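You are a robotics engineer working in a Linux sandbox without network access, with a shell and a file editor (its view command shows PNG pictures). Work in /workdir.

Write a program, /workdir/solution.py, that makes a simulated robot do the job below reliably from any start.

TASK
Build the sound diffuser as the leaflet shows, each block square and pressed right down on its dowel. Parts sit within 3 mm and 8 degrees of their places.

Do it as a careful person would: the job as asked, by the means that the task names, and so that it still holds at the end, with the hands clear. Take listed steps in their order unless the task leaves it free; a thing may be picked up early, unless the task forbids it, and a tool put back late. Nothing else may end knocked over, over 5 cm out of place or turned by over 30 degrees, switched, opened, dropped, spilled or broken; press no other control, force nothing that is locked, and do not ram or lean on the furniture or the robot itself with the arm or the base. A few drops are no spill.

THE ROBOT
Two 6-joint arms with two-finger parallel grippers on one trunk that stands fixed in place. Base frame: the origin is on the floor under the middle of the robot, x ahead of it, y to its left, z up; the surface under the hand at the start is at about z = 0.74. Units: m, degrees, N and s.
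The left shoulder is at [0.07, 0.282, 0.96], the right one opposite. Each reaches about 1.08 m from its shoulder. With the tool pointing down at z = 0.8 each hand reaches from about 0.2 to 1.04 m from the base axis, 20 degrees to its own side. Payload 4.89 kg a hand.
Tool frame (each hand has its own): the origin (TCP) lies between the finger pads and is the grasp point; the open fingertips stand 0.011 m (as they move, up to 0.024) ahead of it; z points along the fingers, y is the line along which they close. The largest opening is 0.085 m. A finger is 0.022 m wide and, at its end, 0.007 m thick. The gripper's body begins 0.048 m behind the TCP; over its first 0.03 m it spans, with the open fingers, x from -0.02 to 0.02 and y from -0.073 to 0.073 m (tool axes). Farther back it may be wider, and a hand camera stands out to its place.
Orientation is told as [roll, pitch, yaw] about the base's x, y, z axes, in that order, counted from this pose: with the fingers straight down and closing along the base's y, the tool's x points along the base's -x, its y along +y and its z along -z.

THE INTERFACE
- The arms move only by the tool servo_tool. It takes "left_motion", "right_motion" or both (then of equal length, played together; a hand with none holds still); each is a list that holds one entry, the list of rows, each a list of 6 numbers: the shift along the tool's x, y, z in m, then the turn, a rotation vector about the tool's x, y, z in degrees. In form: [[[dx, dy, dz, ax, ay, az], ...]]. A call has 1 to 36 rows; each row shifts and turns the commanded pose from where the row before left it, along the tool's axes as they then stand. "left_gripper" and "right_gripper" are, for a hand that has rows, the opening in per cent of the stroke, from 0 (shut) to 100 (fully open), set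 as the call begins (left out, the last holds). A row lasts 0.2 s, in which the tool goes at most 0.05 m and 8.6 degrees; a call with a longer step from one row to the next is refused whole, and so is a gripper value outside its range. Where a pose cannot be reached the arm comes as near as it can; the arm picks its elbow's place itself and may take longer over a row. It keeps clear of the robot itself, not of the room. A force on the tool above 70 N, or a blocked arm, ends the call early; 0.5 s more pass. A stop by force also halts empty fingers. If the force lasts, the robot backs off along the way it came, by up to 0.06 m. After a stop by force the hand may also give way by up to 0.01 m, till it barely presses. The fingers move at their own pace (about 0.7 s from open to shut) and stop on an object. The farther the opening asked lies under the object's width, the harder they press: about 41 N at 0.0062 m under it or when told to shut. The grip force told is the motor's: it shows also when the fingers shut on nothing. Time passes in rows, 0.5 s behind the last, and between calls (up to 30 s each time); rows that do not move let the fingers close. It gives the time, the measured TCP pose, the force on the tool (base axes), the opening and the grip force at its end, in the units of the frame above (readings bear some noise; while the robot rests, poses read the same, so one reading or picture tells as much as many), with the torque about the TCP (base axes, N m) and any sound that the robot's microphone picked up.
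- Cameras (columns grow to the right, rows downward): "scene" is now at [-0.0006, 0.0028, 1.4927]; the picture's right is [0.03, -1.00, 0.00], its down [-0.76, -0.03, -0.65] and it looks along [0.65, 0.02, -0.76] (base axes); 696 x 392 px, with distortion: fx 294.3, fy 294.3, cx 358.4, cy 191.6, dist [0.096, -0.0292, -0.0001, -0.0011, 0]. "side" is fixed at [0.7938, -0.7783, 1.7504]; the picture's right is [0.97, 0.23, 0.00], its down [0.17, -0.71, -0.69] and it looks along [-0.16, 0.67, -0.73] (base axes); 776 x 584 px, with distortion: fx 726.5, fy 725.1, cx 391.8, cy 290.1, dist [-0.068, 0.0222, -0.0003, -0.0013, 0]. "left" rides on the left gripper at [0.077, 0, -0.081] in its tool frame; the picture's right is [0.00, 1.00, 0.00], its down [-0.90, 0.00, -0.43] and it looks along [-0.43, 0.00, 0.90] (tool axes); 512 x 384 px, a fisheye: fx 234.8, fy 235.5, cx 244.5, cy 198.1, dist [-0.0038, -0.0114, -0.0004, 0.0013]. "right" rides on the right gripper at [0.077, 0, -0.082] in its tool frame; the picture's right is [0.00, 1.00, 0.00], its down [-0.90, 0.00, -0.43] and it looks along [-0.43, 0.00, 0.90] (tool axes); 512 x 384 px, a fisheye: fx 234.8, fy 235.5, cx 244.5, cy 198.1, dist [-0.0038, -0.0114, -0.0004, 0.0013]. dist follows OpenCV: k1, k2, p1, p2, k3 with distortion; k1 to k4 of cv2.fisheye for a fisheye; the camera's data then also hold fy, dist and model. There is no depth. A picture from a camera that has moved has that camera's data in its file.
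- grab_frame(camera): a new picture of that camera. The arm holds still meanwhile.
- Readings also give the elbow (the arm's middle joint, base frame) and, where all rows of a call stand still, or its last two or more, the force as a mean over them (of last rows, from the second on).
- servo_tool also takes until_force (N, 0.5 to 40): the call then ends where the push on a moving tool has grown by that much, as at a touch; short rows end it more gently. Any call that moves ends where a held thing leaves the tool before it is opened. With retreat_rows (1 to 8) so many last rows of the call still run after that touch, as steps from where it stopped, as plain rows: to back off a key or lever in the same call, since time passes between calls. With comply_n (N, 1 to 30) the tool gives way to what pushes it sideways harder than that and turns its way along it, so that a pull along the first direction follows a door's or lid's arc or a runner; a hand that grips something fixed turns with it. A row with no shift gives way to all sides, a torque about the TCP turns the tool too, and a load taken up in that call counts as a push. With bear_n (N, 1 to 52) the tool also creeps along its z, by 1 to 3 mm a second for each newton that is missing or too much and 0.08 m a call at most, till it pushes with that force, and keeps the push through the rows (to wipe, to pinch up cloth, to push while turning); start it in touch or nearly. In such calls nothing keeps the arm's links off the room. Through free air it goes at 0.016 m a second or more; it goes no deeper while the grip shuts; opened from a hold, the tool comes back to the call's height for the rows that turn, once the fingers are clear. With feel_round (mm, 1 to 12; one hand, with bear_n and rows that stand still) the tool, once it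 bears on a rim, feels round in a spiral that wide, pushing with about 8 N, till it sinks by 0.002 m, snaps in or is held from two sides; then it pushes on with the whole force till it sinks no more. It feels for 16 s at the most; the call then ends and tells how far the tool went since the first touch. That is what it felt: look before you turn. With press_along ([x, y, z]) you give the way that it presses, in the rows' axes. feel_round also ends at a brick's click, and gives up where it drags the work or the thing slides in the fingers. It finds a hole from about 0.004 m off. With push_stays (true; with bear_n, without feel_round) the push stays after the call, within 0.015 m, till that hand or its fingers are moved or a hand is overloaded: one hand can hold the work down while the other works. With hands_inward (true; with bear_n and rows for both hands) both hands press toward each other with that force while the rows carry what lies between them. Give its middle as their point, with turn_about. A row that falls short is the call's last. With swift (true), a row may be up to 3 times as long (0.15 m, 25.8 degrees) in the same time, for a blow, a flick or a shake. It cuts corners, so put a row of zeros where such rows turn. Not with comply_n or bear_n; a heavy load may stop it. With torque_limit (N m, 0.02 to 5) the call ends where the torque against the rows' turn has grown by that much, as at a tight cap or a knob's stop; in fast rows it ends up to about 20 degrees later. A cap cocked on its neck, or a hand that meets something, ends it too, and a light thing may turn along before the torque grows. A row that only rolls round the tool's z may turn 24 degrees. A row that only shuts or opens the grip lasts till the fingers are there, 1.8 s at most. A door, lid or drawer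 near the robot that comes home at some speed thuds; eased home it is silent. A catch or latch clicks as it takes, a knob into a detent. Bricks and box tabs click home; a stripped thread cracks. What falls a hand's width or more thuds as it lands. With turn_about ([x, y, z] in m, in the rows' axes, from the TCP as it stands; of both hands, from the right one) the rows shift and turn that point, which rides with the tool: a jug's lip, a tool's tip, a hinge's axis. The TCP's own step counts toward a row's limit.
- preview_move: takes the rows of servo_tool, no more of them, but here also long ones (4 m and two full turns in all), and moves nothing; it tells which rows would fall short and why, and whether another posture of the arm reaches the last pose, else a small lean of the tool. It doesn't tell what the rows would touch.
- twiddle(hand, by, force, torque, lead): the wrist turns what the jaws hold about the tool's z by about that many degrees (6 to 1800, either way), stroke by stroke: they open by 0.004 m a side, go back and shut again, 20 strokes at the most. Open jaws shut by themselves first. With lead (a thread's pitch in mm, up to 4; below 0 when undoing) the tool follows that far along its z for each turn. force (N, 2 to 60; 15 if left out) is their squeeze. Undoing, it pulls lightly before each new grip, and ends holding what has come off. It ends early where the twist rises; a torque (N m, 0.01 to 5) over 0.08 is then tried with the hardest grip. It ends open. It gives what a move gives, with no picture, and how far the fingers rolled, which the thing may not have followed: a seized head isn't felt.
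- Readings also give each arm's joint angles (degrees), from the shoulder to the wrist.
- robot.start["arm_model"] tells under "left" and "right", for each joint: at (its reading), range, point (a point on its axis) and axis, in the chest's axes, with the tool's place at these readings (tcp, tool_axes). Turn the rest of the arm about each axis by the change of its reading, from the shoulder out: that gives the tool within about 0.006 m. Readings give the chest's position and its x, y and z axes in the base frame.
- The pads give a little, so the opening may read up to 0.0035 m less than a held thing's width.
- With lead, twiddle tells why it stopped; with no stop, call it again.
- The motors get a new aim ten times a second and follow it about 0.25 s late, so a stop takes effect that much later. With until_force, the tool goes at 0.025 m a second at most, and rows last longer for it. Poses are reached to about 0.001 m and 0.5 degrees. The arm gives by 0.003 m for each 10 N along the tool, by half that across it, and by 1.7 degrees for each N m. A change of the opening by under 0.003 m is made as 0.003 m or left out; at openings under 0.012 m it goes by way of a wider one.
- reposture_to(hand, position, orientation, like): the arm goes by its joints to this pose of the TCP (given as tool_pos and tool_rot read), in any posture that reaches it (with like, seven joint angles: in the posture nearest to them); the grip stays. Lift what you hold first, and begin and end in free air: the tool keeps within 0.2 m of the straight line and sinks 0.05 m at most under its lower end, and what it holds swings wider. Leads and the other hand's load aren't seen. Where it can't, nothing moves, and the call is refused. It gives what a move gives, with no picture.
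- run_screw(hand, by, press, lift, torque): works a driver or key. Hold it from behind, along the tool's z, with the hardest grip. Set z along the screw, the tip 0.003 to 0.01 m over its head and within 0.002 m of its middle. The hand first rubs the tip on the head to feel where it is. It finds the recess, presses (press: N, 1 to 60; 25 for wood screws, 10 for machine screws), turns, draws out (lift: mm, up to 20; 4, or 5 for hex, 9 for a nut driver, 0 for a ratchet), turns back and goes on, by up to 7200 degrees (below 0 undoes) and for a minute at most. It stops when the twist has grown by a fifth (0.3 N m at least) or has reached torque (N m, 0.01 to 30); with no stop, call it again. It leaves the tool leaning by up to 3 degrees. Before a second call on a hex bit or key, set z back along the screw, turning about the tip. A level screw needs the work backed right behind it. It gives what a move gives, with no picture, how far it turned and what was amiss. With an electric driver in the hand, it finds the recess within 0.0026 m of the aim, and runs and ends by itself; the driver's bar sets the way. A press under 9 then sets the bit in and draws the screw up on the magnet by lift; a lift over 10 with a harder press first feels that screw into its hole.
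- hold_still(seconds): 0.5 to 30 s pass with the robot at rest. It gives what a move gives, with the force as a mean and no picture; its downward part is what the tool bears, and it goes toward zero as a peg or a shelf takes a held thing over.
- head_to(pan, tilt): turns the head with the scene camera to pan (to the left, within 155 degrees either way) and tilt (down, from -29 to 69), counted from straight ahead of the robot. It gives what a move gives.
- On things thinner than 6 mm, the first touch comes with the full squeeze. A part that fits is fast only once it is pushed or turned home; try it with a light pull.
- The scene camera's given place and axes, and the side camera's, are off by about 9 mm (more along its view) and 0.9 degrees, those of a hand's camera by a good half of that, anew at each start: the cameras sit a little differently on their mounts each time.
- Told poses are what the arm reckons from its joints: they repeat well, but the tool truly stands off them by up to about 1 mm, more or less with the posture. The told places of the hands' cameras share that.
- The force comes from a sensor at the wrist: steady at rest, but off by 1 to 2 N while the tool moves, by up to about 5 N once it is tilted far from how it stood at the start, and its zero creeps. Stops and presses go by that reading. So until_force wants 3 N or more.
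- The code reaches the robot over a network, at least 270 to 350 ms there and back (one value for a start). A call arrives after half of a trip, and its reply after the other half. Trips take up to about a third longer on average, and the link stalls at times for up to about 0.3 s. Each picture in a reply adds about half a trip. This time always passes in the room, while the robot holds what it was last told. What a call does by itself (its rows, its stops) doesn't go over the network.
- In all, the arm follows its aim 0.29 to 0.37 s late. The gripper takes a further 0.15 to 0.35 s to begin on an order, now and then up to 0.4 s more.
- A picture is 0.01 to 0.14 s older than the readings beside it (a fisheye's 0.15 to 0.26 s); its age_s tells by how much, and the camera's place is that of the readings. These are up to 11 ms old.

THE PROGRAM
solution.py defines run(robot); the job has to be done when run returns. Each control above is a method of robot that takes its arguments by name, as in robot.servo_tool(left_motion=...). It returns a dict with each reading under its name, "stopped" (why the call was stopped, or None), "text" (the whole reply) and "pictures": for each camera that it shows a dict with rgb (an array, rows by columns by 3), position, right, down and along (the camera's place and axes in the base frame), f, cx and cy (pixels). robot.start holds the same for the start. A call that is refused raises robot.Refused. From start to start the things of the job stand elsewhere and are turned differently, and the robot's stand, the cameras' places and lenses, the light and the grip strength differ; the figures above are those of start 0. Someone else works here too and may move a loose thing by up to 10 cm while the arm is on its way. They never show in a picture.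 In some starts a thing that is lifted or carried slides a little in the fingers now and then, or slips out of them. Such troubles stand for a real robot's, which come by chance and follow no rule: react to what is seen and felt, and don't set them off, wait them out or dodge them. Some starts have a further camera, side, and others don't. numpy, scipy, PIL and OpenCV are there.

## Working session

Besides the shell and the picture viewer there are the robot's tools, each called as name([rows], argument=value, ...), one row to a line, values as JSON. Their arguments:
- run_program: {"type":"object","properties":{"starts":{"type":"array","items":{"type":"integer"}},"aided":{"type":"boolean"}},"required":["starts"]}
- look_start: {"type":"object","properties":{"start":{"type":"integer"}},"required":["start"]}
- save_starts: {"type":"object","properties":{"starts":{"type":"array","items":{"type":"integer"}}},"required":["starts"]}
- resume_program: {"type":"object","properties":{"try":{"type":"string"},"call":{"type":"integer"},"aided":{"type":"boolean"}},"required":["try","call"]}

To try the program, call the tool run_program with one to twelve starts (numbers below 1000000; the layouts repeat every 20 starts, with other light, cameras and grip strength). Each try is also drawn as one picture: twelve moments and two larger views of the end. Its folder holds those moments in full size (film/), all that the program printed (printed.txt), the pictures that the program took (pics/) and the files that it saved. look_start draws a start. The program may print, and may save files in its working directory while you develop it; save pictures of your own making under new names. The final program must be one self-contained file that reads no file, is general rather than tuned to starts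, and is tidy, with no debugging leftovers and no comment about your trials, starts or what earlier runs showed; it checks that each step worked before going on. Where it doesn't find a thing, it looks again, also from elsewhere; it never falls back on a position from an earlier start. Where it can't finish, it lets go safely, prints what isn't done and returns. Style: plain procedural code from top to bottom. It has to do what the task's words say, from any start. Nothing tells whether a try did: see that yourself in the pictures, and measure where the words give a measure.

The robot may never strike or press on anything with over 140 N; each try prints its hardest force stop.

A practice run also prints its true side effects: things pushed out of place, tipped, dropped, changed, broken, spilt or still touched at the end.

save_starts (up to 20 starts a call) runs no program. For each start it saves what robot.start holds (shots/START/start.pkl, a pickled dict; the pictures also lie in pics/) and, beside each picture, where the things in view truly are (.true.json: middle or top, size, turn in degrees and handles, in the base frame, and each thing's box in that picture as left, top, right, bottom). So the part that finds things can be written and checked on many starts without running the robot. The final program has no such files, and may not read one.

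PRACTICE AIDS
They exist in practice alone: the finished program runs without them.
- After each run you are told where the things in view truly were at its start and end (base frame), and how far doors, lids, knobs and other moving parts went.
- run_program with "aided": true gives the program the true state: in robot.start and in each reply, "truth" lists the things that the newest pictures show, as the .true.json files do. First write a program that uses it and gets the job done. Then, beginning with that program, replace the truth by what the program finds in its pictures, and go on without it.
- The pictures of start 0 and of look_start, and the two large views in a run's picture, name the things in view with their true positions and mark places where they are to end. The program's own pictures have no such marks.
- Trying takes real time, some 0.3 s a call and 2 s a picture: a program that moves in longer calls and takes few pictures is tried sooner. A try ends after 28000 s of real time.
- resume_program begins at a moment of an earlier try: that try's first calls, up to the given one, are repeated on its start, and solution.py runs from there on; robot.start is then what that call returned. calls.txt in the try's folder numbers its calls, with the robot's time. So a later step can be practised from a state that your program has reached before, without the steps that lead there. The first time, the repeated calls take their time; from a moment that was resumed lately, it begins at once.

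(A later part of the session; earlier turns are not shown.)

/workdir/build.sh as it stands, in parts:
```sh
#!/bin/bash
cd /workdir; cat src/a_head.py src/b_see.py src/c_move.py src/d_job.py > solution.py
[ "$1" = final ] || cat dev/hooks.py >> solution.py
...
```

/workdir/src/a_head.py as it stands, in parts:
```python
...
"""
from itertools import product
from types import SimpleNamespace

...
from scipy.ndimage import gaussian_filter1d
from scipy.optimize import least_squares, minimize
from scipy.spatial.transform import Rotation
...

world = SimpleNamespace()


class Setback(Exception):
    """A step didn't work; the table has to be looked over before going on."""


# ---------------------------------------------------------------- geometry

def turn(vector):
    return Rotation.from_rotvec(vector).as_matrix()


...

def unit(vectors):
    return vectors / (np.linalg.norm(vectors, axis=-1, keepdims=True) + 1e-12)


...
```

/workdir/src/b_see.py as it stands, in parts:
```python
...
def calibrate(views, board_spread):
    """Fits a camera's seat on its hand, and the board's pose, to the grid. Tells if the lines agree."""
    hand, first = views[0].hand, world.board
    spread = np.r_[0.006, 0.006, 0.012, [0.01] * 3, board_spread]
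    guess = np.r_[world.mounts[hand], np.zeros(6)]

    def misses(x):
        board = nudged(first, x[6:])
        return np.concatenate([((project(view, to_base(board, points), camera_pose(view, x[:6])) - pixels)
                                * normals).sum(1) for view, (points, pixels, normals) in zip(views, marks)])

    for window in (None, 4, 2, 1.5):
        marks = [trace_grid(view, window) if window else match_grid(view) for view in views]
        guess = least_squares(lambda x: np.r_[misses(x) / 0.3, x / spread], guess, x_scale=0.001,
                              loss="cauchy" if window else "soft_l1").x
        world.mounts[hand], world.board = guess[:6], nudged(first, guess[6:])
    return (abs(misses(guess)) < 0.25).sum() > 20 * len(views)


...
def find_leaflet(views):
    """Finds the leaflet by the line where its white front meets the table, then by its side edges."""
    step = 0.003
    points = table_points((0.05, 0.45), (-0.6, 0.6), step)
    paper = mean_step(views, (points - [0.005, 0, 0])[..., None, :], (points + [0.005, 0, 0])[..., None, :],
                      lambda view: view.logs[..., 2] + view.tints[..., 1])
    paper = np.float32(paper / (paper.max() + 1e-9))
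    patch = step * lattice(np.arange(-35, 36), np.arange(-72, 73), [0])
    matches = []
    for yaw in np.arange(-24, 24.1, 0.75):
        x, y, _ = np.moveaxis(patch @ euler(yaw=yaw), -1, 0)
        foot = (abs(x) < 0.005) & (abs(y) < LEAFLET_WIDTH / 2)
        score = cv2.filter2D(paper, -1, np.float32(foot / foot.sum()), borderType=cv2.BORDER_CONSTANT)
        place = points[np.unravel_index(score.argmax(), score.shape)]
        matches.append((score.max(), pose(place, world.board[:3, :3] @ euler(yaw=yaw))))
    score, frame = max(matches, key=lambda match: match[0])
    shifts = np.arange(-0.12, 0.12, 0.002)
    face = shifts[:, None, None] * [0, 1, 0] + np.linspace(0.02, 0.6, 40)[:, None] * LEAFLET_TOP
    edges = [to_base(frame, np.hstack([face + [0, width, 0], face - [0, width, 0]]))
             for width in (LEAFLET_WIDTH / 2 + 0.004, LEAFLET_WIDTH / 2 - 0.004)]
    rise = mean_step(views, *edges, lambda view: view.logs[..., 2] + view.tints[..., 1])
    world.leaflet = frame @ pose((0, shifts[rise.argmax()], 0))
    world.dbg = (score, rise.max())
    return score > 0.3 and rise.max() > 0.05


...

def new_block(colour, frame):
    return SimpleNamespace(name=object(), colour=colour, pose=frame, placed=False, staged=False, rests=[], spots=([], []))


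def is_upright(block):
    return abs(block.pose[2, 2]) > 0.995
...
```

```bash
cd /workdir; cat src/d_job.py; cat dev/hooks.py; cat dev/off.py; cat dev/lg.sh
```

```text
# ---------------------------------------------------------------- choosing grips

def top_of(block):
    return block.pose[2, 3] + abs(block.pose[2, :3]) @ half_size(block)


def hover_over(block, tool):
    return raised(tool, top_of(block) + 0.055 - tool[2, 3])


def grips(block, pitches, rolls=(0,)):
    """Ways to take a block by two of its long faces, as (cost, tool pose)."""
    centre, axis = block.pose[:3, 3], block.pose[:3, 2]
    end = max(LENGTHS[block.colour] / 2 - HALF, 0) if not is_upright(block) else LENGTHS[block.colour] / 2 - HALF
    spots = [(np.sign(axis[2]) * end, 0)] if is_upright(block) else [(0, 0)] + [(s * end, 6) for s in (-1, 1) if end]
    for face, sign, pitch, roll, (along, cost), depth in product((0, 1), (1, -1), pitches, rolls, spots, (0.008, 0)):
        closing = sign * block.pose[:3, face]
        if abs(closing[2]) < 0.75:
            pointing = turn(closing * np.radians(pitch)) @ unit(closing * closing[2] - UP)
            axes = np.array([np.cross(closing, pointing), closing, pointing]).T @ euler(roll=roll)
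            tool = pose(centre + along * axis + (depth - TIP) * axes[:, 2], axes)
            yield cost + pitch ** 2 / 50 + 3 * abs(roll) + 60 * abs(closing[2]) + 10 * (depth == 0), tool


def seated(block, tool):
    """The block's pose in the tool frame once the fingers have squared it up and centred it."""
    seat = np.linalg.inv(tool) @ block.pose
    face = seat[:3, np.argmax(abs(seat[1, :3]))]
    swing = np.cross(face * np.sign(face[1]), [0, 1, 0])
    return pose(seat[:3, 3] * [1, 0, 1], turn(unit(swing) * np.arcsin(np.linalg.norm(swing))) @ seat[:3, :3])


def opening_for(hand, block, tool, spare):
    """The widest opening with which the hand can come straight down on the block, or None."""
    hover = hover_over(block, tool)
    if not (in_reach(hand, tool) and in_reach(hand, hover)) or clearance(hand, tool, 2 * HALF, ground()) < 0.0025:
        return None
    solids, itself = obstacles([block]), box_planes(block.pose, half_size(block))[None]
    for gap in (0.060, 0.050):
        if clearance(hand, tool, gap, itself) > 0.0015 and all(
                clearance(hand, at, gap, solids) > spare for at in [tool] + between(hand, tool, hover, 0.015)):
            return gap
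    return None


def effort(hand, tool):
    return abs(posture(hand, tool)[2]) * 4 + 25 * (hand == "right")


def plan_direct(blocks, spare):
    """A grip from straight above, with the left hand, on one of the blocks that stands on its hole."""
    options = []
    for block in blocks:
        if block.pose[2, 2] > 0.995:
            for yaw in (0, 90, 180, 270):
                tool = block.pose @ pose(UP * (LENGTHS[block.colour] / 2 - 0.019 + TIP), euler(yaw=yaw) @ DOWN)
                options.append((effort("left", tool) - 50 * block.staged, block, tool))
    for _, block, tool in sorted(options, key=lambda option: option[0]):
        gap = opening_for("left", block, tool, spare)
        if gap:
            return block, tool, gap
    return None


def free_spots(block, hand):
    """Places on the table in front of the board, the roomiest and handiest first."""
    spots = table_points((-0.3, -0.19), (-0.25, 0.21), 0.05).reshape(-1, 3)
    rooms = distances(spots + 0.02 * UP, obstacles([block])).min(1)
    handy = to_base(world.board, (-0.25, -0.05 if hand == "left" else -0.1, 0))
    costs = 0.2 * np.linalg.norm(spots - handy, axis=1) - np.minimum(rooms, 0.12)
    costs += [0.05 * sum(np.linalg.norm((spot - used)[:2]) < 0.04 for used in block.rests[:-1]) for spot in spots]
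    return [spots[i] for i in np.argsort(costs)
            if rooms[i] > 0.05 and 0.42 < np.linalg.norm((spots[i] - shoulder("left"))[:2]) < 0.78][:8]


def plan_rest(hand, block, seat, aim):
    """A tool pose that sets the block down in a free place: on its "foot", on its "side" or on its "head"."""
    if aim == "side":
        turns = [euler(yaw=yaw) @ euler(pitch=90) @ euler(yaw=spin) for yaw, spin in product((90, -90), range(0, 360, 90))]
    else:
        turns = [euler(180 * (aim == "head"), 0, yaw) for yaw in range(0, 360, 90)]
    height = HALF if aim == "side" else LENGTHS[block.colour] / 2
    solids = obstacles([block])
    for spot in free_spots(block, hand):
        tools = [pose(spot + UP * height, world.board[:3, :3] @ axes) @ np.linalg.inv(seat) for axes in turns]
        tools = [tool for tool in tools if abs(tool[2, 1]) < 0.2 and tool[2, 2] < (-0.5 if aim == "side" else -0.75)]
        for tool in sorted(tools, key=lambda tool: effort(hand, tool) - 30 * tool[2, 2] ** 2 + 40 * abs(tool[0, 2])
                           + 5 * abs(hole_side(block)) * (tool @ seat)[1, 2]):
            back = raised(tool, 0.06)
            if (in_reach(hand, tool) and in_reach(hand, back) and clearance(hand, tool, 2 * HALF, ground()) > 0.0015
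                    and min(clearance(hand, at, 0.06, solids, (block, seat)) for at in (tool, back)) > 0.015):
                return tool
    return None


def plan_shift(blocks, spare):
    """A grip that brings one of the blocks to the free table, a step nearer to standing on its hole."""
    options = []
    for block in blocks:
        rise = block.pose[2, 2]
        slight = range(-48, 49, 12)
        if block.staged and abs(rise) < 0.1:
            aims = [("foot", (-55, 55), -100), ("side", slight, 100)]
        elif rise < -0.7:
            aims = [("side", (-36, 36), 0), ("head", slight, 100)]
        else:
            aims = [("foot" if rise > 0.7 else "side", slight, 0)]
        for (aim, pitches, bonus), hand in product(aims, SIDES):
            options += [(cost + bonus + effort(hand, tool), hand, block, tool, aim)
                        for cost, tool in grips(block, pitches, (0,) if block.staged else (0, -10, 10, -20, 20))]
    for _, hand, block, tool, aim in sorted(options, key=lambda option: option[0]):
        gap = opening_for(hand, block, tool, spare)
        if gap and plan_rest(hand, block, seated(block, tool), aim) is not None:
            return hand, block, tool, gap, aim
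    return None


# ---------------------------------------------------------------- handling

def pick(hand, block, tool, gap):
    """Looks at the block once more, then takes and lifts it. Gives up where the look calls for another grip."""
    grip = np.linalg.inv(block.pose) @ tool
    travel(hand, hover_over(block, tool), gap)
    view = look(hand)
    check_scene(view)
    if fit_edges(block, [view], np.eye(3), (0.003, 0.003, 0.0003, 0.002, 0.002, 0.1), (7, 4, 2, 1.5)) < 0.5:
        raise Setback(f"a {NAMES[block.colour]} block doesn't look as it should")
    weigh_hole(block, [view])
    tool = block.pose @ grip
    if turn_to_hole(block) or not opening_for(hand, block, tool, 0.001):
        return False
    if move(hand, [raised(tool, top_of(block) + TIP + 0.008 - tool[2, 3]), tool], step=0.005, until_force=5):
        raise Setback("the fingers met something on the way down")
    move(hand, [], gap=0)
    if abs(finger_gap(hand) - 2 * HALF) > 0.004:
        raise Setback("the fingers didn't close on the block's faces")
    world.held, world.holder, world.seat = block, hand, seated(block, tool_pose(hand))
    move_freely(hand, [hover_over(block, tool_pose(hand))], step=0.02)
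    return True


def turn_to_hole(block):
    """Turns a block's frame end for end where the hole has been seen at its head."""
    if hole_side(block) >= 0:
        return False
    block.pose, block.spots = block.pose @ pose(axes=euler(roll=180)), block.spots[::-1]
    return True


def find_hole(block):
    """Looks straight at the ends of a block that lies on the free table till the hole has been seen."""
    for end in (1, -1):
        outward = end * block.pose[:3, 2]
        yaw = np.degrees(np.arctan2(-outward[1], -outward[0]))
        tool = viewpoint("left", block.pose[:3, 3] + outward * half_size(block)[2], 0.19, (0, -25, yaw))
        if tool is not None and not hole_side(block):
            travel("left", tool, STROKE)
            view = look("left")
            check_scene(view)
            fit_edges(block, [view], np.eye(3), RESTING, (7, 4, 2, 1.5))
            weigh_hole(block, [view])
    turn_to_hole(block)


def check_hold(hand):
    """Measures how the block sits in the fingers, where it may have slid. Tells whether that came out clearly."""
    block, view, tool = world.held, look(hand), tool_pose(hand)
    believed = block.pose
    best = fit_edges(block, [view], tool[:3, :3], (0.0005, 0.0003, 0.0005, 0.003, 0.005, 0.003), (3, 2, 1.5)), block.pose
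    world.dbg = best[0]
    if best[0] < 0.75:
        pads = tool @ pose(UP * 0.014)
        starts = [nudged(pads, np.array([x, 0, z, 0, np.radians(pitch), 0])) @ np.linalg.inv(pads) @ believed
                  for x, z, pitch in product((-0.008, -0.004, 0, 0.004, 0.008), (-0.005, 0, 0.005, 0.01), range(-16, 17, 4))]
        for block.pose in starts:
            mark = fit_edges(block, [view], tool[:3, :3], (0.003, 0.0003, 0.003, 0.003, 0.04, 0.003), (6, 3, 1.5)) - 0.1
            best = max(best, (mark, block.pose), key=lambda fit: fit[0])
    block.pose = best[1]
    world.seat = np.linalg.inv(tool) @ block.pose
    return best[0] > 0.5


def let_go(hand, gap, retreat):
    block, world.held = world.held, None
    move(hand, [], gap=gap)
    move_freely(hand, [pose(retreat) @ tool_pose(hand)], step=0.02)
    return block


def set_down(hand, aim):
    """Sets the held block down on the free table in front of the board."""
    block = world.held
    for looked in (False, True):
        tool = plan_rest(hand, block, world.seat, aim)
        if tool is None:
            raise Setback("no place to set a block down")
        if not looked:
            travel(hand, raised(tool, 0.03))
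            check_hold(hand)
    travel(hand, raised(tool, 0.012))
    if not move(hand, [raised(tool, -0.012)], step=0.0025, until_force=4):
        raise Setback("the table wasn't felt")
    block.pose = pose(np.r_[block.pose[:2, 3], (tool @ world.seat)[2, 3]], (tool @ world.seat)[:3, :3])
    block.staged = True
    block.rests.append(block.pose[:3, 3])
    let_go(hand, 0.06, hover_over(block, tool)[:3, 3] - tool[:3, 3])


def cell_pose(row, column):
    """Where the block of that cell is to end."""
    return world.board @ pose(((1.5 - row) * PITCH, (1.5 - column) * PITCH, LENGTHS[PLAN[row][column]] / 2))


def steady(hand, tool):
    for _ in range(3):
        miss = np.linalg.inv(tool) @ tool_pose(hand)
        if np.linalg.norm(miss[:2, 3]) < 0.0004 and abs(miss[:3, :3] - np.eye(3)).max() < 0.005:
            return
        move_freely(hand, [tool], step=0.02)


def insert(cell):
    """Lowers the held block onto its dowel, feeling for the hole, and presses it home. Tells whether it went on."""
    block, home = world.held, cell_pose(*cell)
    home = max((home @ pose(axes=euler(yaw=yaw)) for yaw in (0, 90, 180, 270)),
               key=lambda frame: -(frame @ np.linalg.inv(world.seat))[0, 0])
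    rims = [DOWEL] + [LENGTHS[other.colour] for other in world.blocks
                      if other.placed and np.linalg.norm((other.pose - home)[:2, 3]) < 1.6 * PITCH]
    travel("left", raised(home @ np.linalg.inv(world.seat), max(rims) + 0.012))
    if not check_hold("left"):
        return False
    height = max(rims) + 0.004
    for shift in ((0, 0), (1.5, 0), (-1.5, 0), (0, 1.5), (0, -1.5), (3, 0), (-3, 0), (2, 2), (-2, -2), (2, -2), (-2, 2)):
        tool = pose(np.r_[shift, 0] / 1000) @ home @ np.linalg.inv(world.seat)
        steady("left", raised(tool, height))
        slow = {rim + offset for rim in rims for offset in (0.003, 0.001, -0.001, -0.003, -0.005) if rim + offset < height}
        world.sounds = ""
        move("left", [raised(tool, h) for h in sorted(slow, reverse=True)] + [raised(tool, -0.003)], step=0.005, until_force=7)
        height = tool_pose("left")[2, 3] - tool[2, 3]
        if height < DOWEL - 0.0035:
            break
        height += 0.003
        move_freely("left", [raised(tool_pose("left"), 0.003)])
    else:
        move_freely("left", [raised(tool, max(rims) + 0.012)])
        return False
    move("left", [raised(tool_pose("left"), -0.022)], step=0.0015, until_force=22)
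    pressed = "snap" in world.sounds and abs(tool_pose("left")[2, 3] - tool[2, 3]) < 0.002
    block.pose = home
    let_go("left", 0.052, UP * 0.035)
    if not (pressed or press_home(home, LENGTHS[block.colour])):
        raise Setback("a block didn't go home")
    block.pose, block.placed = home, True
    world.open_cells.remove(cell)
    return True


def press_home(home, length):
    """Presses on a block's top with shut fingers and tells whether the top ends at its right height."""
    tool = pose(to_base(home, UP * (length / 2 + 0.024)), world.board[:3, :3] @ DOWN)
    move_freely("left", [raised(tool, 0.025)], gap=0)
    move("left", [], gap=0)
    move("left", [raised(tool, 0.01), raised(tool, -0.018)], step=0.002, until_force=35)
    height = tool_pose("left")[2, 3] - tool[2, 3]
    move_freely("left", [raised(tool, 0.03)])
    return abs(height) < 0.0025


def advance(cell):
    """Takes the next step toward filling the cell."""
    loose = [block for block in world.blocks if not block.placed]
    blocks = [block for block in loose if block.colour == PLAN[cell[0]][cell[1]]]
    if not blocks:
        raise Setback("no block of the next colour is in sight")
    for block in blocks:
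        if block.staged and not is_upright(block) and not hole_side(block):
            find_hole(block)
        turn_to_hole(block)
    for spare in (0.008, 0.003):
        plan = plan_direct(blocks, spare)
        if plan:
            if pick("left", *plan) and not insert(cell):
                set_down("left", "foot")
            return
    neighbours = sorted((other for other in loose if other not in blocks and not other.staged),
                        key=lambda other: min(np.linalg.norm((other.pose - block.pose)[:2, 3]) for block in blocks))
    for choice, spare in product([blocks] + [[other] for other in neighbours[:3]], (0.008, 0.003, 0.001)):
        plan = plan_shift(choice, spare)
        if plan:
            if pick(*plan[:4]):
                set_down(plan[0], plan[4])
            return
    raise Setback("no block can be taken")


def free_hands():
    """Lowers and lets go of whatever is held, and lifts the hands off the work."""
    for hand in SIDES:
        holding = world.held is not None and world.holder == hand
        if holding and finger_gap(hand) > 0.028:
            try:
                set_down(hand, "foot" if world.held.pose[2, 2] > 0.7 else "side")
                continue
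            except Setback:
                move(hand, [raised(tool_pose(hand), -0.25)], step=0.004, until_force=4)
        if holding:
            world.blocks.remove(world.held)
            world.held = None
        tool = tool_pose(hand)
        if tool[2, 3] < world.board[2, 3] + 0.16:
            move(hand, [], gap=max(0.052, min(finger_gap(hand), STROKE)))
            move(hand, [raised(tool, world.board[2, 3] + 0.16 - tool[2, 3])], step=0.02)


def run(robot):
    vars(world).update(robot=robot, reading=robot.start, sounds="", held=None, blocks=[], tints={},
                       mounts={hand: np.zeros(6) for hand in SIDES}, walls=np.array([0.7, 0.7]))
    world.open_cells = sorted((cell for cell in product(range(4), range(4)) if PLAN[cell[0]][cell[1]] is not None),
                              key=lambda cell: PLAN[cell[0]][cell[1]])
    take_stock(get_bearings())
    setbacks = 0
    for _ in range(150):
        if not world.open_cells or setbacks > 10:
            break
        try:
            advance(world.open_cells[0])
        except Setback as setback:
            print("Looking again:", setback)
            setbacks += 1
            free_hands()
            take_stock(survey())
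    for hand in SIDES:
        park(hand)
    print("Not done:", world.open_cells)

# ======== development hooks ========
import pickle, time, traceback, copy
np.set_printoptions(precision=1, suppress=True, linewidth=200)
_L=open('log.txt','w'); _meta=[]; _T0=time.time(); _n=[0]; _truth=[None]; _worst=[]
def log(*a): print(*a,file=_L,flush=True)
def _rpy(t): return Rotation.from_matrix(t[:3,:3]@DOWN).as_euler('xyz',degrees=True)
def _err(b):
    if not _truth[0]: return ''
    ts=[t for t in _truth[0] if t['name'].startswith(NAMES[b.colour]+' diff')]
    if not ts: return ''
    t=min(ts,key=lambda t:np.linalg.norm(np.array(t['centre'])-b.pose[:3,3]))
    return 'err %s (yaw %s tilt %s)'%((b.pose[:3,3]-t['centre'])*1000,t['yaw'],t['tilt'])
class _Proxy:
    def __init__(s,r): s.r=r; s.start=r.start; s.Refused=r.Refused
    def __getattr__(s,k):
        def f(**kw):
            r=getattr(s.r,k)(**kw); _n[0]+=1
            if k=='grab_frame':
                _truth[0]=r.get('truth'); h=kw['camera']; p=r['pictures'][h]
                _meta.append(dict(n=_n[0],hand=h,tool=tool_pose(h) if h in SIDES else None,gap=finger_gap(h) if h in SIDES else 0,truth=_truth[0],
                   jpg=cv2.imencode('.png',p['rgb'])[1],lens={a:b for a,b in p.items() if a!='rgb'},
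                   blocks=[(b.colour,b.pose.copy(),b.placed,b is world.held) for b in world.blocks],
                   world={a:copy.deepcopy(getattr(world,a,None)) for a in ('board','mounts','tints','leaflet','walls')}))
                log(' ',_n[0],'pic',len(_meta)-1,h)
            elif k=='servo_tool':
                h='left' if 'left_motion' in kw else 'right'
                extra=[l for l in r['text'].split('\n') if l and not l.startswith(('left','right','time','chest','head','stopped'))]
                log(' ',_n[0],h[0],len(kw[h+'_motion'][0]),{a[-5:]:round(b) for a,b in kw.items() if 'motion' not in a} or '',np.array(r[h+'_tool_pos'])*1000,np.array(r[h+'_tool_rot']),'F',np.array(r[h+'_force']),'g%.1f'%(r[h+'_finger_gap']*1000),(r['stopped'] or '')[:70],extra or '','t%.0f/%.0f'%(r['time'],time.time()-_T0))
            return r
        return f
def _wrap(name,after):
    g=globals()[name]
    def f(*a,**k):
        r=g(*a,**k); after(r,*a,**k); return r
    globals()[name]=f
def _pre(name,before):
    g=globals()[name]
    def f(*a,**k):
        before(*a,**k); return g(*a,**k)
    globals()[name]=f
_wrap('calibrate',lambda r,v,s:log('CAL',v[0].hand,len(v),r,world.board[:3,3]*1000,world.mounts[v[0].hand]*1000))
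_wrap('find_surroundings',lambda r,v:log('SUR',len(v),world.walls*1000,to_local(world.board,world.leaflet[:3,3])*1000))
_wrap('find_blocks',lambda r,v:log('BLOCKS',len(world.blocks),*['\n    %s %s up%.1f h%d %.2f %s'%(NAMES[b.colour],b.pose[:3,3]*1000,b.pose[2,2],hole_side(b),getattr(b,'fit',0),_err(b)) for b in world.blocks if not b.placed]))
_pre('pick',lambda h,b,t,g:log('PICK',h,NAMES[b.colour],b.pose[:3,3]*1000,'up%.1f'%b.pose[2,2],'staged' if b.staged else '',_rpy(t),g))
_pre('insert',lambda c:log('INSERT',c))
_wrap('insert',lambda r,c:log('INSERTED',r))
_pre('set_down',lambda h,a:log('SETDOWN',a))
_pre('press_home',lambda *a:log('PRESS_HOME'))
_wrap('find_hole',lambda r,b:log('HOLE',hole_side(b),[np.array(s).T.round(2).tolist() for s in b.spots]))
_fe=fit_edges
def fit_edges(b,v,*a):
    p=b.pose.copy(); r=_fe(b,v,*a)
    if len(v)==1 and (b is not world.held or len(a[-1])==3 and a[-1][0]==3):
        d=np.linalg.inv(v[0].tool); log('    fit %.2f'%r,'share %.2f'%colour_share(b,v)[0],'moved',(d@b.pose-d@p)[:3,3]*1000,Rotation.from_matrix((d@b.pose)[:3,:3]@(d@p)[:3,:3].T).as_rotvec(degrees=True),_err(b))
    return r
_wrap('check_hold',lambda r,h:log('    HOLD',r,world.seat[:3,3]*1000,world.seat[:3,2]*57.3,_err(world.held)))
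_pre('check_scene',lambda v:log('    scene',sorted([(round(float(s),2),NAMES[b.colour][0],int(c)) for b in world.blocks if b is not world.held and np.linalg.norm(b.pose[:3,3]-v.tool[:3,3])<.25 for s,c in [colour_share(b,[v])] if c>32])[:2]))
_S=Setback
class Setback(_S):
    def __init__(s,m): log('SETBACK',m); super().__init__(m)
_run=run
def run(robot):
    try: _run(_Proxy(robot))
    except Exception: log(traceback.format_exc()); print(traceback.format_exc()[-600:])
    finally:
        pickle.dump(_meta,open('meta.pkl','wb')); print('calls',_n[0],'pics',len(_meta),'real',round(time.time()-_T0))
import sys,pickle,time,numpy as np,cv2,glob
np.set_printoptions(precision=2,suppress=True,linewidth=200)
exec(open('/workdir/src/a_head.py').read()+open('/workdir/src/b_see.py').read())
def truth_blocks(truth):
    out=[]
    for t in truth:
        c=t['name'].split()[0]
        if c in NAMES: out.append(new_block(NAMES.index(c),pose(t['centre'],euler(0,90 if t['tilt']>45 else 0,t['yaw']))))
    return out
def compare(b,tb):
    t=min([t for t in tb if t.colour==b.colour],key=lambda t:np.linalg.norm(t.pose[:3,3]-b.pose[:3,3]))
    d=(b.pose[:3,3]-t.pose[:3,3])*1000
    ax=b.pose[:3,2]@t.pose[:3,2]
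    M=abs(t.pose[:3,:3].T@b.pose[:3,:3]); ang=np.degrees(np.arccos(min(1,M.max(1).min())))
    return d,ang,ax
def paint(view):
    col=np.array([[0,220,255],[0,80,255],[160,160,0],[255,0,255],[0,0,0],[60,60,60]],np.uint8)
    im=view.rgb[...,::-1].astype(np.uint8).copy(); m=view.labels!=BARE
    im[m]=im[m]//2+col[view.labels[m]]//2
    return im
def wire(im,view,b,col=(0,255,0),k=1):
    h=half_size(b)
    for a,f,s in product(range(3),(-1,1),(-1,1)):
        P=np.array([np.roll([t,f,s],a) for t in np.linspace(-1,1,6)])*h
        cv2.polylines(im,[np.int32(((project(view,to_base(b.pose,P))+.5)*k-.5)*16)],False,col,1,cv2.LINE_AA,4)
def mont(ims,n=4,f='/workdir/dev/a.png'):
    ims=list(ims)
    while len(ims)%n: ims.append(ims[0]*0)
    cv2.imwrite(f,np.vstack([np.hstack(ims[i:i+n]) for i in range(0,len(ims),n)]))
import json
def layout(s):
    out=[]
    for f in glob.glob(f'/workdir/shots/{s%20}/pics/*.true.json'):
        for t in json.load(open(f))['things']:
            if not any(t['name']==o['name'] and t['centre']==o['centre'] for o in out): out.append(t)
    return out
def load003(s):
    sh=pickle.load(open(f'runs/003_start{s}/shots.pkl','rb'))
    world.board,world.mounts=pickle.load(open(f'dev/cal{s}.pkl','rb')); world.tints={}; world.blocks=[]; world.held=None
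    V=[]
    for d in sh[:-1]:
        v=make_view(d,d['cam'],pose(*d['tool']),d['gap']); v.name=d['name']; V.append(v)
    for h in SIDES: learn_table_tint([v for v in V if v.hand==h])
    for v in V: classify(v)
    return V
def restore(run,i):
    m=pickle.load(open(f'/workdir/runs/{run}/meta.pkl','rb'))[i] if isinstance(run,str) else run[i]
    vars(world).update(m['world']); world.blocks=[]; world.held=None
    for c,p,placed,held in m['blocks']:
        b=new_block(c,p.copy()); b.placed=placed; world.blocks.append(b)
        if held: world.held=b
    return view_of(m)
def view_of(m):
    v=make_view(dict(m['lens'],rgb=cv2.imdecode(m['jpg'],1)),m['hand'],m['tool'],m['gap']); v.truth=m['truth']
    if m['hand'] in world.tints: classify(v); hide_leaflet(v); hide_walls(v)
    return v
def shown(v,mode='w',crop=(96,416,90,330),k=1.6):
    im=paint(v) if 'p' in mode else np.uint8(np.clip(v.rgb[...,::-1]*1.3,0,255))
    im=cv2.resize(im,None,fx=k,fy=k,interpolation=cv2.INTER_CUBIC)
    if 'w' in mode:
        for b in world.blocks:
            if 'a' in mode or b is world.held: wire(im,v,b,k=k)
    return im[int(crop[2]*k):int(crop[3]*k),int(crop[0]*k):int(crop[1]*k)]
#!/bin/bash
# lg.sh run pattern before after [nth]
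f=/workdir/runs/$1/log.txt; n=$(grep -nE "$2" $f | sed -n "${5:-1}p" | cut -d: -f1)
sed -n "$((n-$3)),$((n+$4))p" $f | sed -E 's/stopped in row ([0-9]+) \((left|right) hand\): the force on the tool changed by as mu?c?h? ?/STOP\1 /; s/ +/ /g' | cut -c1-${W:-190}
```

```bash
cd /workdir; ls runs; ls runs/007_start15; nproc; dev/lg.sh 006_start1 "INSERT \(" 9 22 5
```

```text
002_start0
003_start0
003_start12
003_start15
003_start3
003_start7
003_start8
004_start0
005_start0
006_start1
007_start0
007_start13
007_start15
007_start5
calls.txt
film
film.png
log.txt
meta.pkl
pics
printed.txt
solution.py
2
INSERTED True
PICK left orange [635.3 447.3 767.8] up1.0 [ 0.2 -0.1 -9.1] 0.06
 92 l 12 {'ipper': 71} [634.3 446.9 852.2] [ 0.6 0.3 -8.7] F [-0.7 -0.1 0. ] g60.5 t214/124
 93 pic 24 left
 scene [(0.94, 't', 64), (1.0, 'g', 39)]
 fit 0.96 share 1.00 moved [-0.6 -0.1 0. ] [ 0. -0. -0.2] err [-0.2 0.1 0.8] (yaw -99.0 tilt 0)
 94 l 13 {'force': 5} [635.7 446.1 799.3] [ 0.1 0.1 -8.7] F [ 0. -0.3 0. ] g60.5 t218/126
 95 l 1 {'ipper': 0} [635.8 446.1 799.5] [ 0.2 0. -8.7] F [-0.3 0.1 0.5] g38.4 t220/127
 96 l 4 [635.6 447. 850.3] [ 0.1 0. -8.7] F [-0.2 0.1 -1. ] g38.4 t222/128
INSERT (1, 1)
 97 l 9 [635.8 209.4 878.7] [-0.2 0.1 -0.2] F [-0.4 0.5 -0.8] g38.4 t225/130
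 98 pic 25 left
 fit 0.96 share 1.00 moved [-0. 0. -0.] [ 0. -0.2 0. ] err [-0.3 -0.7 0. ] (yaw -90.0 tilt 1)
 HOLD True [ 0.1 0. 31.7] [ 0.3 0. -57.3] err [-0.3 -0.7 0. ] (yaw -90.0 tilt 1)
 99 l 2 [636.8 210.7 869.6] [0.3 0.2 0.4] F [-0.2 -0.4 -0.6] g38.4 t227/131
 100 l 2 [637.1 209.7 870.5] [-0.2 0.1 0.4] F [-0.1 0.1 -0.6] g38.4 t228/132
 101 l 24 {'force': 7} [637.1 209.8 814.5] [-0.2 0.1 -0.1] F [ 0.6 -0.5 -3.7] g38.4 STOP24 t234/135
 102 l 16 {'force': 22} [637.1 209.5 809. ] [ 0. 0. -0.1] F [-1.5 -0.3 -0.4] g38.4 STOP13 ['heard: snap'] t237/137
 103 l 1 {'ipper': 61} [637.1 209.5 809. ] [ 0. 0. -0.1] F [-0.7 -0.2 -0.2] g52.4 t239/138
 104 l 3 [637.4 209.8 843.7] [ 0. 0. -0.1] F [ 0. -0.5 -0.2] g52.4 t240/138
PRESS_HOME
 105 l 2 {'ipper': 0} [637.1 210.6 855.4] [-0.2 0.4 0.4] F [-0.1 0.4 -0.5] g0.0 t242/139
 106 l 1 {'ipper': 0} [637.1 210.6 855.5] [-0.2 0.4 0.4] F [ 0.1 0.2 -0.7] g0.0 t244/139
 107 l 24 {'force': 35} [637. 209.8 831.1] [ 0. 0.2 -0.1] F [-1.6 0.5 2.6] g0.0 STOP23 t249/142
 108 l 2 [637. 209.5 860.4] [ 0.1 -0.4 0.4] F [ 0.1 -0.1 -0.6] g0.0 t250/143
INSERTED True
PICK left orange [ 543.9 -130.3 758.5] up0.0 [ 0.1 -0. -117.9] 0.06
 109 l 20 {'ipper': 71} [ 543.3 -130.5 832.6] [ 0.2 0. -117.8] F [ 0. 0.1 -0.3] g60.5 t256/145
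 110 pic 26 left
 scene [(1.0, 'o', 64), (1.0, 't', 64)]
 fit 0.96 share 1.00 moved [-1.7 -1.2 -0. ] [-0. 0. 0.1] err [-0.9 -1.3 -0.5] (yaw 62.0 tilt 90)
 111 l 14 {'force': 5} [ 541.8 -131.2 773. ] [ 0.2 0. -117.8] F [-0.8 -0.1 -0.2] g60.5 t260/147
```

```bash
cd /workdir; cat dev/t4.py; grep -h "HOLD" runs/007_start*/log.txt | cut -c1-150 | head -70
```

```text
exec(open('/workdir/dev/off.py').read())
for run in sys.argv[1:]:
    M=pickle.load(open(f'runs/{run}/meta.pkl','rb')); E=[]
    for i,m in enumerate(M):
        if not any(b[3] for b in m['blocks']) or (run=='007_start15' and i>40): continue
        v=restore(M,i); b=world.held; R=v.tool[:3,:3]
        t=min([t for t in m['truth'] if t['name'].startswith(NAMES[b.colour]+' d')],key=lambda t:np.linalg.norm(t['centre']-b.pose[:3,3]))
        d=(t['centre']-b.pose[:3,3])@R*1000; p=b.pose.copy()
        r=fit_edges(b,[v],R,(0.003,0.0005,0.003,0.003,0.04,0.003),(6,3,1.5))
        e=(b.pose-p)[:3,3]@R*1000; a=Rotation.from_matrix(b.pose[:3,:3]@p[:3,:3].T).as_rotvec(degrees=True)@R
        if abs(d).max()>2.2 or r<.7 or abs(e-d).max()>2: print('  ',i,NAMES[b.colour],'true',d.round(1),'tilt',t['tilt'],'fit %.2f'%r,e.round(1),a[1].round(1),'toolz %.2f'%R[2,2])
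        else: E.append([*e,a[1],*(e-d)])
    print(run,len(E),'mean',np.mean(E,0),'sd',np.std(E,0))
    HOLD True [ 0.6  0.1 18.5] [  0.3   0.  -57.3] err [-0.  -0.  -0.2] (yaw -90.0 tilt 1)
    HOLD True [ 0.4  0.1 19.3] [  0.3   0.  -57.3] err [-0.7 -0.4 -0.2] (yaw -90.0 tilt 0)
    HOLD True [ 0.6  0.1 19.2] [ -0.1   0.  -57.3] err [-0.4 -0.2 -0.9] (yaw -90.0 tilt 1)
    HOLD True [ 0.2  0.2 31.8] [  0.2   0.  -57.3] err [-0.8 -0.1 -0.2] (yaw -90.0 tilt 0)
    HOLD True [ 0.7  0.2 31.9] [  0.1   0.  -57.3] err [-0.1  0.8 -1.1] (yaw 0.0 tilt 0)
    HOLD True [-0.2  0.2 14.6] [57.3  0.1 -0.3] err [ 0.  -0.1 -0.8] (yaw -141.0 tilt 90)
    HOLD True [ 0.4  0.1 15.8] [-32.6   0.1 -47.1] err [ 0.  -0.7 -0.1] (yaw 90.0 tilt 0)
    HOLD True [-0.1  0.2 31.9] [  0.3  -0.  -57.3] err [-0.2 -0.   0.1] (yaw 90.0 tilt 0)
    HOLD True [-0.4  0.1 15.5] [-56.   -0.   12.1] err [ 0.2 -1.  -0.5] (yaw 116.0 tilt 90)
    HOLD True [ 0.7  0.1 15.7] [-32.5   0.1 -47.2] err [ 0.  -0.3 -0.2] (yaw 90.0 tilt 0)
    HOLD True [ 0.7  0.2 30.8] [  0.5  -0.  -57.3] err [-0.6  0.4 -0.2] (yaw 90.0 tilt 0)
    HOLD True [ 0.1  0.3 44.6] [  0.2  -0.  -57.3] err [ 0.2 -0.2 -0.3] (yaw -90.0 tilt 0)
    HOLD True [ 0.1  0.2 15.4] [57.3  0.1  0.1] err [ 0.3 -0.7 -0.4] (yaw 88.0 tilt 90)
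    HOLD True [-0.2  0.1 15.7] [-32.8   0.  -47. ] err [ 0.6 -0.3 -0.6] (yaw 90.0 tilt 0)
    HOLD True [-0.   0.2 44. ] [  0.2   0.1 -57.3] err [-0.1 -0.2 -0.2] (yaw 90.0 tilt 0)
    HOLD True [20.1  0.9 20.6] [56.2  0.  11.2] err [-0.8  0.  -0.5] (yaw -47.0 tilt 90)
    HOLD True [ 0.4  0.1 15.8] [-32.5   0.  -47.2] err [ 0.  -0.6 -0.7] (yaw 90.0 tilt 0)
    HOLD True [ 0.1  0.2 43.3] [  0.5   0.  -57.3] err [-0.5  0.4 -0.5] (yaw 90.0 tilt 0)
    HOLD True [-20.7   0.2  31.6] [-52.3   0.   23.5] err [ 0.7 -0.9 -0.4] (yaw -38.0 tilt 91)
    HOLD True [ 0.4  0.1 15.6] [-32.9   0.  -46.9] err [ 0.4 -0.2 -0.9] (yaw 90.0 tilt 0)
    HOLD True [ 0.1  0.3 44.4] [  0.3   0.  -57.3] err [-0.3  0.6 -0.8] (yaw 90.0 tilt 0)
    HOLD True [ 0.8  0.2 57.6] [ -0.2   0.  -57.3] err [-0.1 -0.3 -0.1] (yaw -90.0 tilt 1)
    HOLD True [-0.   0.1 56.7] [  0.2   0.  -57.3] err [-0.8 -0.1 -0.2] (yaw -180.0 tilt 0)
    HOLD True [ 0.7  0.2 56.3] [ -0.2  -0.  -57.3] err [-0.5  0.  -0.7] (yaw -90.0 tilt 0)
    HOLD True [-33.9   0.1  29.4] [-56.   0.  12.] err [-0.4 -1.9 -1.2] (yaw -162.0 tilt 90)
    HOLD True [-0.3  0.2 14.1] [-57.3   0.    0.2] err [ 0.6 -0.3 -0.2] (yaw 2.0 tilt 90)
    HOLD True [ 0.5  0.2 15.1] [-57.3   0.    0.3] err [ 0.5 -0.8 -0.5] (yaw -1.0 tilt 90)
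    HOLD True [-0.3  0.1 14.9] [-57.3   0.1   0.2] err [ 0.3 -0.7 -0.7] (yaw -173.0 tilt 90)
    HOLD True [ 0.1  0.2 14.4] [-57.3   0.    0.2] err [ 0.3 -0.9 -0.6] (yaw 1.0 tilt 90)
    HOLD True [ 0.5  0.1 13.7] [-57.3   0.1   0.3] err [-0.2 -0.2  0.1] (yaw -150.0 tilt 90)
    HOLD True [-0.3  0.1 13.9] [-57.3   0.    0.1] err [-0.3  0.1 -0.7] (yaw -178.0 tilt 90)
    HOLD True [ 0.7  0.2 14. ] [-57.3   0.   -0.2] err [ 0.1 -0.9 -0.5] (yaw 123.0 tilt 90)
    HOLD True [-0.3  0.2 13.9] [-57.3   0.   -0.1] err [ 0.6 -0.4 -0.9] (yaw 11.0 tilt 90)
    HOLD True [-0.5  0.2 14.1] [-57.3   0.1   0.2] err [ 0.3 -0.1 -0.2] (yaw -32.0 tilt 90)
    HOLD True [ 0.9  0.2 14.4] [-57.3   0.   -0.2] err [ 0.1 -1.  -0.4] (yaw 7.0 tilt 90)
    HOLD True [ 0.5 -0.1 18.6] [  0.2   0.  -57.3] err [-0.7 -0.3 -0.6] (yaw 90.0 tilt 0)
    HOLD True [-0.6 -0.1 18.8] [ -0.8   0.  -57.3] err [ 0.3 -0.4 -0.5] (yaw -180.0 tilt 1)
    HOLD True [ 0.2 -0.  18.9] [ -0.1  -0.  -57.3] err [-0.3 -0.6  0. ] (yaw -90.0 tilt 0)
    HOLD True [ 0.  0. 32.] [  0.6  -0.  -57.3] err [-0.3 -0.4 -0.7] (yaw -180.0 tilt 0)
    HOLD True [-0.2 -0.  15.4] [-56.1   0.1  11.8] err [ 0.  -0.1 -0.8] (yaw -58.0 tilt 90)
    HOLD True [-0.1  0.  14.9] [-32.8   0.1 -47. ] err [ 0.3 -0.7 -0.1] (yaw 90.0 tilt 1)
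    HOLD True [ 0.2 -0.  31.1] [  0.4  -0.  -57.3] err [-0.9 -0.2 -0.4] (yaw 90.0 tilt 0)
    HOLD True [ 0.4  0.  15.3] [ 52.4  -0.  -23.2] err [ 0.  -0.8 -0.3] (yaw -139.0 tilt 90)
    HOLD True [ 0.  -0.  14.9] [-32.6  -0.  -47.1] err [-0.2 -0.3 -0.8] (yaw 90.0 tilt 1)
    HOLD True [ 0.2 -0.  32.3] [  0.1   0.  -57.3] err [-0.1 -0.7  0.1] (yaw 90.0 tilt 0)
    HOLD True [ 6.8 -0.  28. ] [-46.4   0.  -33.6] err [-0.3 -0.1 -2.6] (yaw 60.0 tilt 89)
    HOLD True [ 0.4 -0.1 15.3] [-32.8   0.  -47. ] err [-0.  -1.  -0.4] (yaw 91.0 tilt 0)
    HOLD True [ 0.6 -0.1 31.7] [  0.1  -0.  -57.3] err [-0.  -0.1  0.3] (yaw 90.0 tilt 0)
    HOLD True [-0.2 -0.  44.5] [  0.   -0.  -57.3] err [ 0.2 -0.5 -0.9] (yaw -89.0 tilt 0)
    HOLD True [ 0.4 -0.1 44.7] [  0.3   0.1 -57.3] err [-0.2  0.  -1.1] (yaw -90.0 tilt 0)
    HOLD True [ 0.6 -0.  15.3] [57.3 -0.  -0.1] err [ 0.1 -0.9  0.2] (yaw 175.0 tilt 90)
    HOLD True [ 0.7 -0.1 16.4] [-33.2  -0.1 -46.7] err [ 0.2 -0.7 -0.2] (yaw 90.0 tilt 0)
    HOLD True [-0.1 -0.  44.3] [  0.3  -0.  -57.3] err [-0.2  0.5  0.2] (yaw 90.0 tilt 0)
    HOLD True [-0.1  0.2 36.4] [ -0.4   0.  -57.3] err [ 0.3 -0.6 -0.2] (yaw -90.0 tilt 0)
    HOLD True [-0.2  0.1 44.2] [  0.3  -0.1 -57.3] err [ 0.4  0.5 -0.3] (yaw -90.0 tilt 1)
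    HOLD True [ 0.4  0.5 19.3] [  0.2   0.  -57.3] err [-0.3  1.  -1.9] (yaw -89.0 tilt 0)
    HOLD True [ 0.3  0.2 18.9] [  0.2   0.  -57.3] err [-0.9  0.9 -0.6] (yaw 91.0 tilt 0)
    HOLD True [ 0.4  0.3 18.7] [  0.1   0.  -57.3] err [-0.8  0.7 -1.3] (yaw -89.0 tilt 0)
    HOLD True [ 1.6  0.3 31.6] [ -0.3   0.  -57.3] err [-2.   1.  -1.1] (yaw -90.0 tilt 0)
    HOLD True [-0.1  0.5 29.6] [ -0.5   0.  -57.3] err [-0.9  0.6 -1.2] (yaw 1.0 tilt 0)
    HOLD True [-0.8  0.6  6.9] [  0.6   0.1 -57.3] err [-0.8  0.2 -1.5] (yaw 0.0 tilt 0)
    HOLD True [ 0.6  0.5 31.4] [ -0.2   0.  -57.3] err [-0.4  0.5 -2.8] (yaw 1.0 tilt 1)
    HOLD True [-5.3  0.5 41.9] [ 24.2   0.  -52. ] err [  4.8   1.2 -36.6] (yaw 1.0 tilt 0)
    HOLD True [-5.3  0.3 42. ] [ 24.2   0.  -51.9] err [ -0.2  10.1 -35.8] (yaw -90.0 tilt 25)
    HOLD True [ 0.   0.5 30.3] [  0.1   0.1 -57.3] err [ 0.2  1.1 -2.2] (yaw -89.0 tilt 0)
    HOLD True [-0.   0.6  7. ] [  0.9   0.1 -57.3] err [-0.6  1.2 -1.1] (yaw -89.0 tilt 0)
    HOLD True [ 0.1  0.5 30.5] [  0.1   0.1 -57.3] err [ 0.   0.6 -2. ] (yaw -89.0 tilt 1)
    HOLD True [0.6 0.5 7. ] [  1.    0.1 -57.3] err [-1.   1.  -0.7] (yaw -90.0 tilt 0)
    HOLD True [ 0.7  0.5 31.2] [ -0.2   0.  -57.3] err [-0.   0.4 -1.9] (yaw -90.0 tilt 1)
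    HOLD False [ 0.7  0.5 31.2] [ -0.2   0.1 -57.3] err [ -1.2   0.4 -26.1] (yaw -89.0 tilt 0)
```

```bash
cd /workdir; cp -r src dev/src_v1; python - <<'EOF'
import re
def sub(f,a,b,n=1):
    s=open(f).read(); assert s.count(a)>=1,(f,a); open(f,'w').write(s.replace(a,b) if n==0 else s.replace(a,b,n))
A,B,C,D=['src/'+x for x in ('a_head.py','b_see.py','c_move.py','d_job.py')]
sub(A,'from itertools import product\n','from dataclasses import dataclass, field\nfrom itertools import product\n')
sub(A,'least_squares, minimize','least_squares')
sub(A,'''world = SimpleNamespace()

''','''world = SimpleNamespace()


@dataclass(eq=False)
class Block:
    colour: int
    pose: np.ndarray
    placed: bool = False
    staged: bool = False
    spots: tuple = field(default_factory=lambda: ([], []))

''')
sub(A,'''def unit(vectors):''','''def apart(first, second):
    """The distance and the angle in degrees between two poses."""
    change = np.linalg.inv(first) @ second
    return np.linalg.norm(change[:3, 3]), np.degrees(Rotation.from_matrix(change[:3, :3]).magnitude())


def unit(vectors):''')
sub(B,'''def new_block(colour, frame):
    return SimpleNamespace(name=object(), colour=colour, pose=frame, placed=False, staged=False, rests=[], spots=([], []))


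''','')
sub(B,'    world.dbg = (score, rise.max())\n','')
sub('dev/off.py','new_block(','Block(',0)
EOF
grep -n "STOP\|stopped" runs/007_start13/log.txt | grep -v "force on the tool changed" | head; dev/lg.sh 007_start15 "SETBACK" 14 3 1; dev/lg.sh 007_start0 "SETBACK" 7 3 1
```

```text
 103 l 2 [826.5 70. 823.3] [ 0.2 -0.3 0.6] F [0.6 0.3 0.2] g38.5 t224/139
 104 l 2 [827.6 70.5 823. ] [-0.3 -0.3 0.2] F [-0.1 -0.1 -0.5] g38.5 t225/140
 105 l 8 {'force': 7} [826.2 70.7 822.5] [ 0.2 -0.3 0.7] F [1.1 0.6 0.4] g38.5 STOP5 t227/141
 106 l 2 [826.3 70.7 825.2] [ 0.2 -0.3 0.7] F [ 0.1 -0.3 -0.4] g38.5 t228/142
 107 l 2 [828.4 72. 824.9] [ 0.2 -0.3 0.7] F [ 0. -0.1 -0.5] g38.5 t230/142
 108 l 9 {'force': 7} [828.9 71.1 815.6] [-0.6 -0.4 0.7] F [ 1.6 -3.6 -2.1] g38.5 STOP8 t232/144
 109 l 16 {'force': 22} [830.1 70.7 806.8] [-0.4 -1.1 0.7] F [ 0.3 -0.9 19.7] g38.5 t236/146
 110 l 1 {'ipper': 61} [829.9 70.8 806.7] [-0.4 -1.2 0.7] F [0.4 0.3 0. ] g52.5 t238/147
 111 l 3 [829.1 71.4 830.3] [ 0. -0.7 0.7] F [-0.1 0.3 -0.5] g52.5 t240/148
PRESS_HOME
 112 l 2 {'ipper': 0} [826.4 71. 854.6] [-0.1 0.2 0.1] F [-0.3 0.8 0. ] g0.0 t242/148
 113 l 1 {'ipper': 0} [826.4 71. 854.7] [-0.1 0.2 0.1] F [0. 0.4 0.3] g0.0 t243/149
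 114 l 24 {'force': 35} [827. 70.6 829.4] [-0.2 -0.1 0.6] F [-8.6 1. 33.4] g0.0 ['heard: snap'] t249/151
 115 l 2 [827.9 71.8 841.3] [ 0.3 -0.1 0.6] F [-0.1 0.1 -0.1] g0.0 t250/152
SETBACK the arm fell short
 116 l 1 {'ipper': 61} [827.9 71.8 841.4] [ 0.3 -0.1 0.6] F [-0.3 -0.3 0. ] g52.5 t252/153
 117 l 5 [828. 71.6 910.6] [ 0.3 -0.1 0.6] F [-0.4 -0.2 -0.6] g52.5 t254/154
 118 l 8 {'ipper': 100} [ 763.7 105.5 1079.5] [-2.7 2.6 0. ] F [0.2 0.5 0. ] g85.3 t256/155
PICK left grey [416.9 38.8 758.9] up-0.0 staged [ 0. 55. -89.8] 0.06
 360 l 14 {'ipper': 71} [418. 26.7 832.9] [ 0.2 55. -89.4] F [ 1.9 -2.6 1.3] g59.5 t831/471
 361 pic 71 left
 scene [(1.0, 'g', 57), (1.0, 'o', 56)]
 fit 0.95 share 1.00 moved [ 1.1 -0.1 1.5] [-0.1 -0. 0.1] err [ 0.8 0.7 -0.1] (yaw -90.0 tilt 90)
 362 l 15 {'force': 5} [416.6 28. 767.6] [ 0.1 55. -89.9] F [ 1.5 -2.6 0.9] g59.5 t836/473
 363 l 1 {'ipper': 0} [416.7 27.9 767.6] [ -0.4 55. -90.4] F [ 1.5 -2.4 0.7] g45.3 t838/474
SETBACK the fingers didn't close on the block's faces
 364 l 1 {'ipper': 61} [416.7 27.9 767.6] [ -0.4 55. -90.4] F [ 1. -2.4 1. ] g52.4 t840/475
 365 l 9 [416.2 28.3 911.7] [ -0.4 54.9 -90.4] F [ 1.6 -2.3 0. ] g52.4 t842/476
 366 l 26 {'ipper': 100} [ 695. 90.2 1078.9] [0. 8.1 0.1] F [ 0.6 -0.1 0.7] g85.3 t848/479
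```

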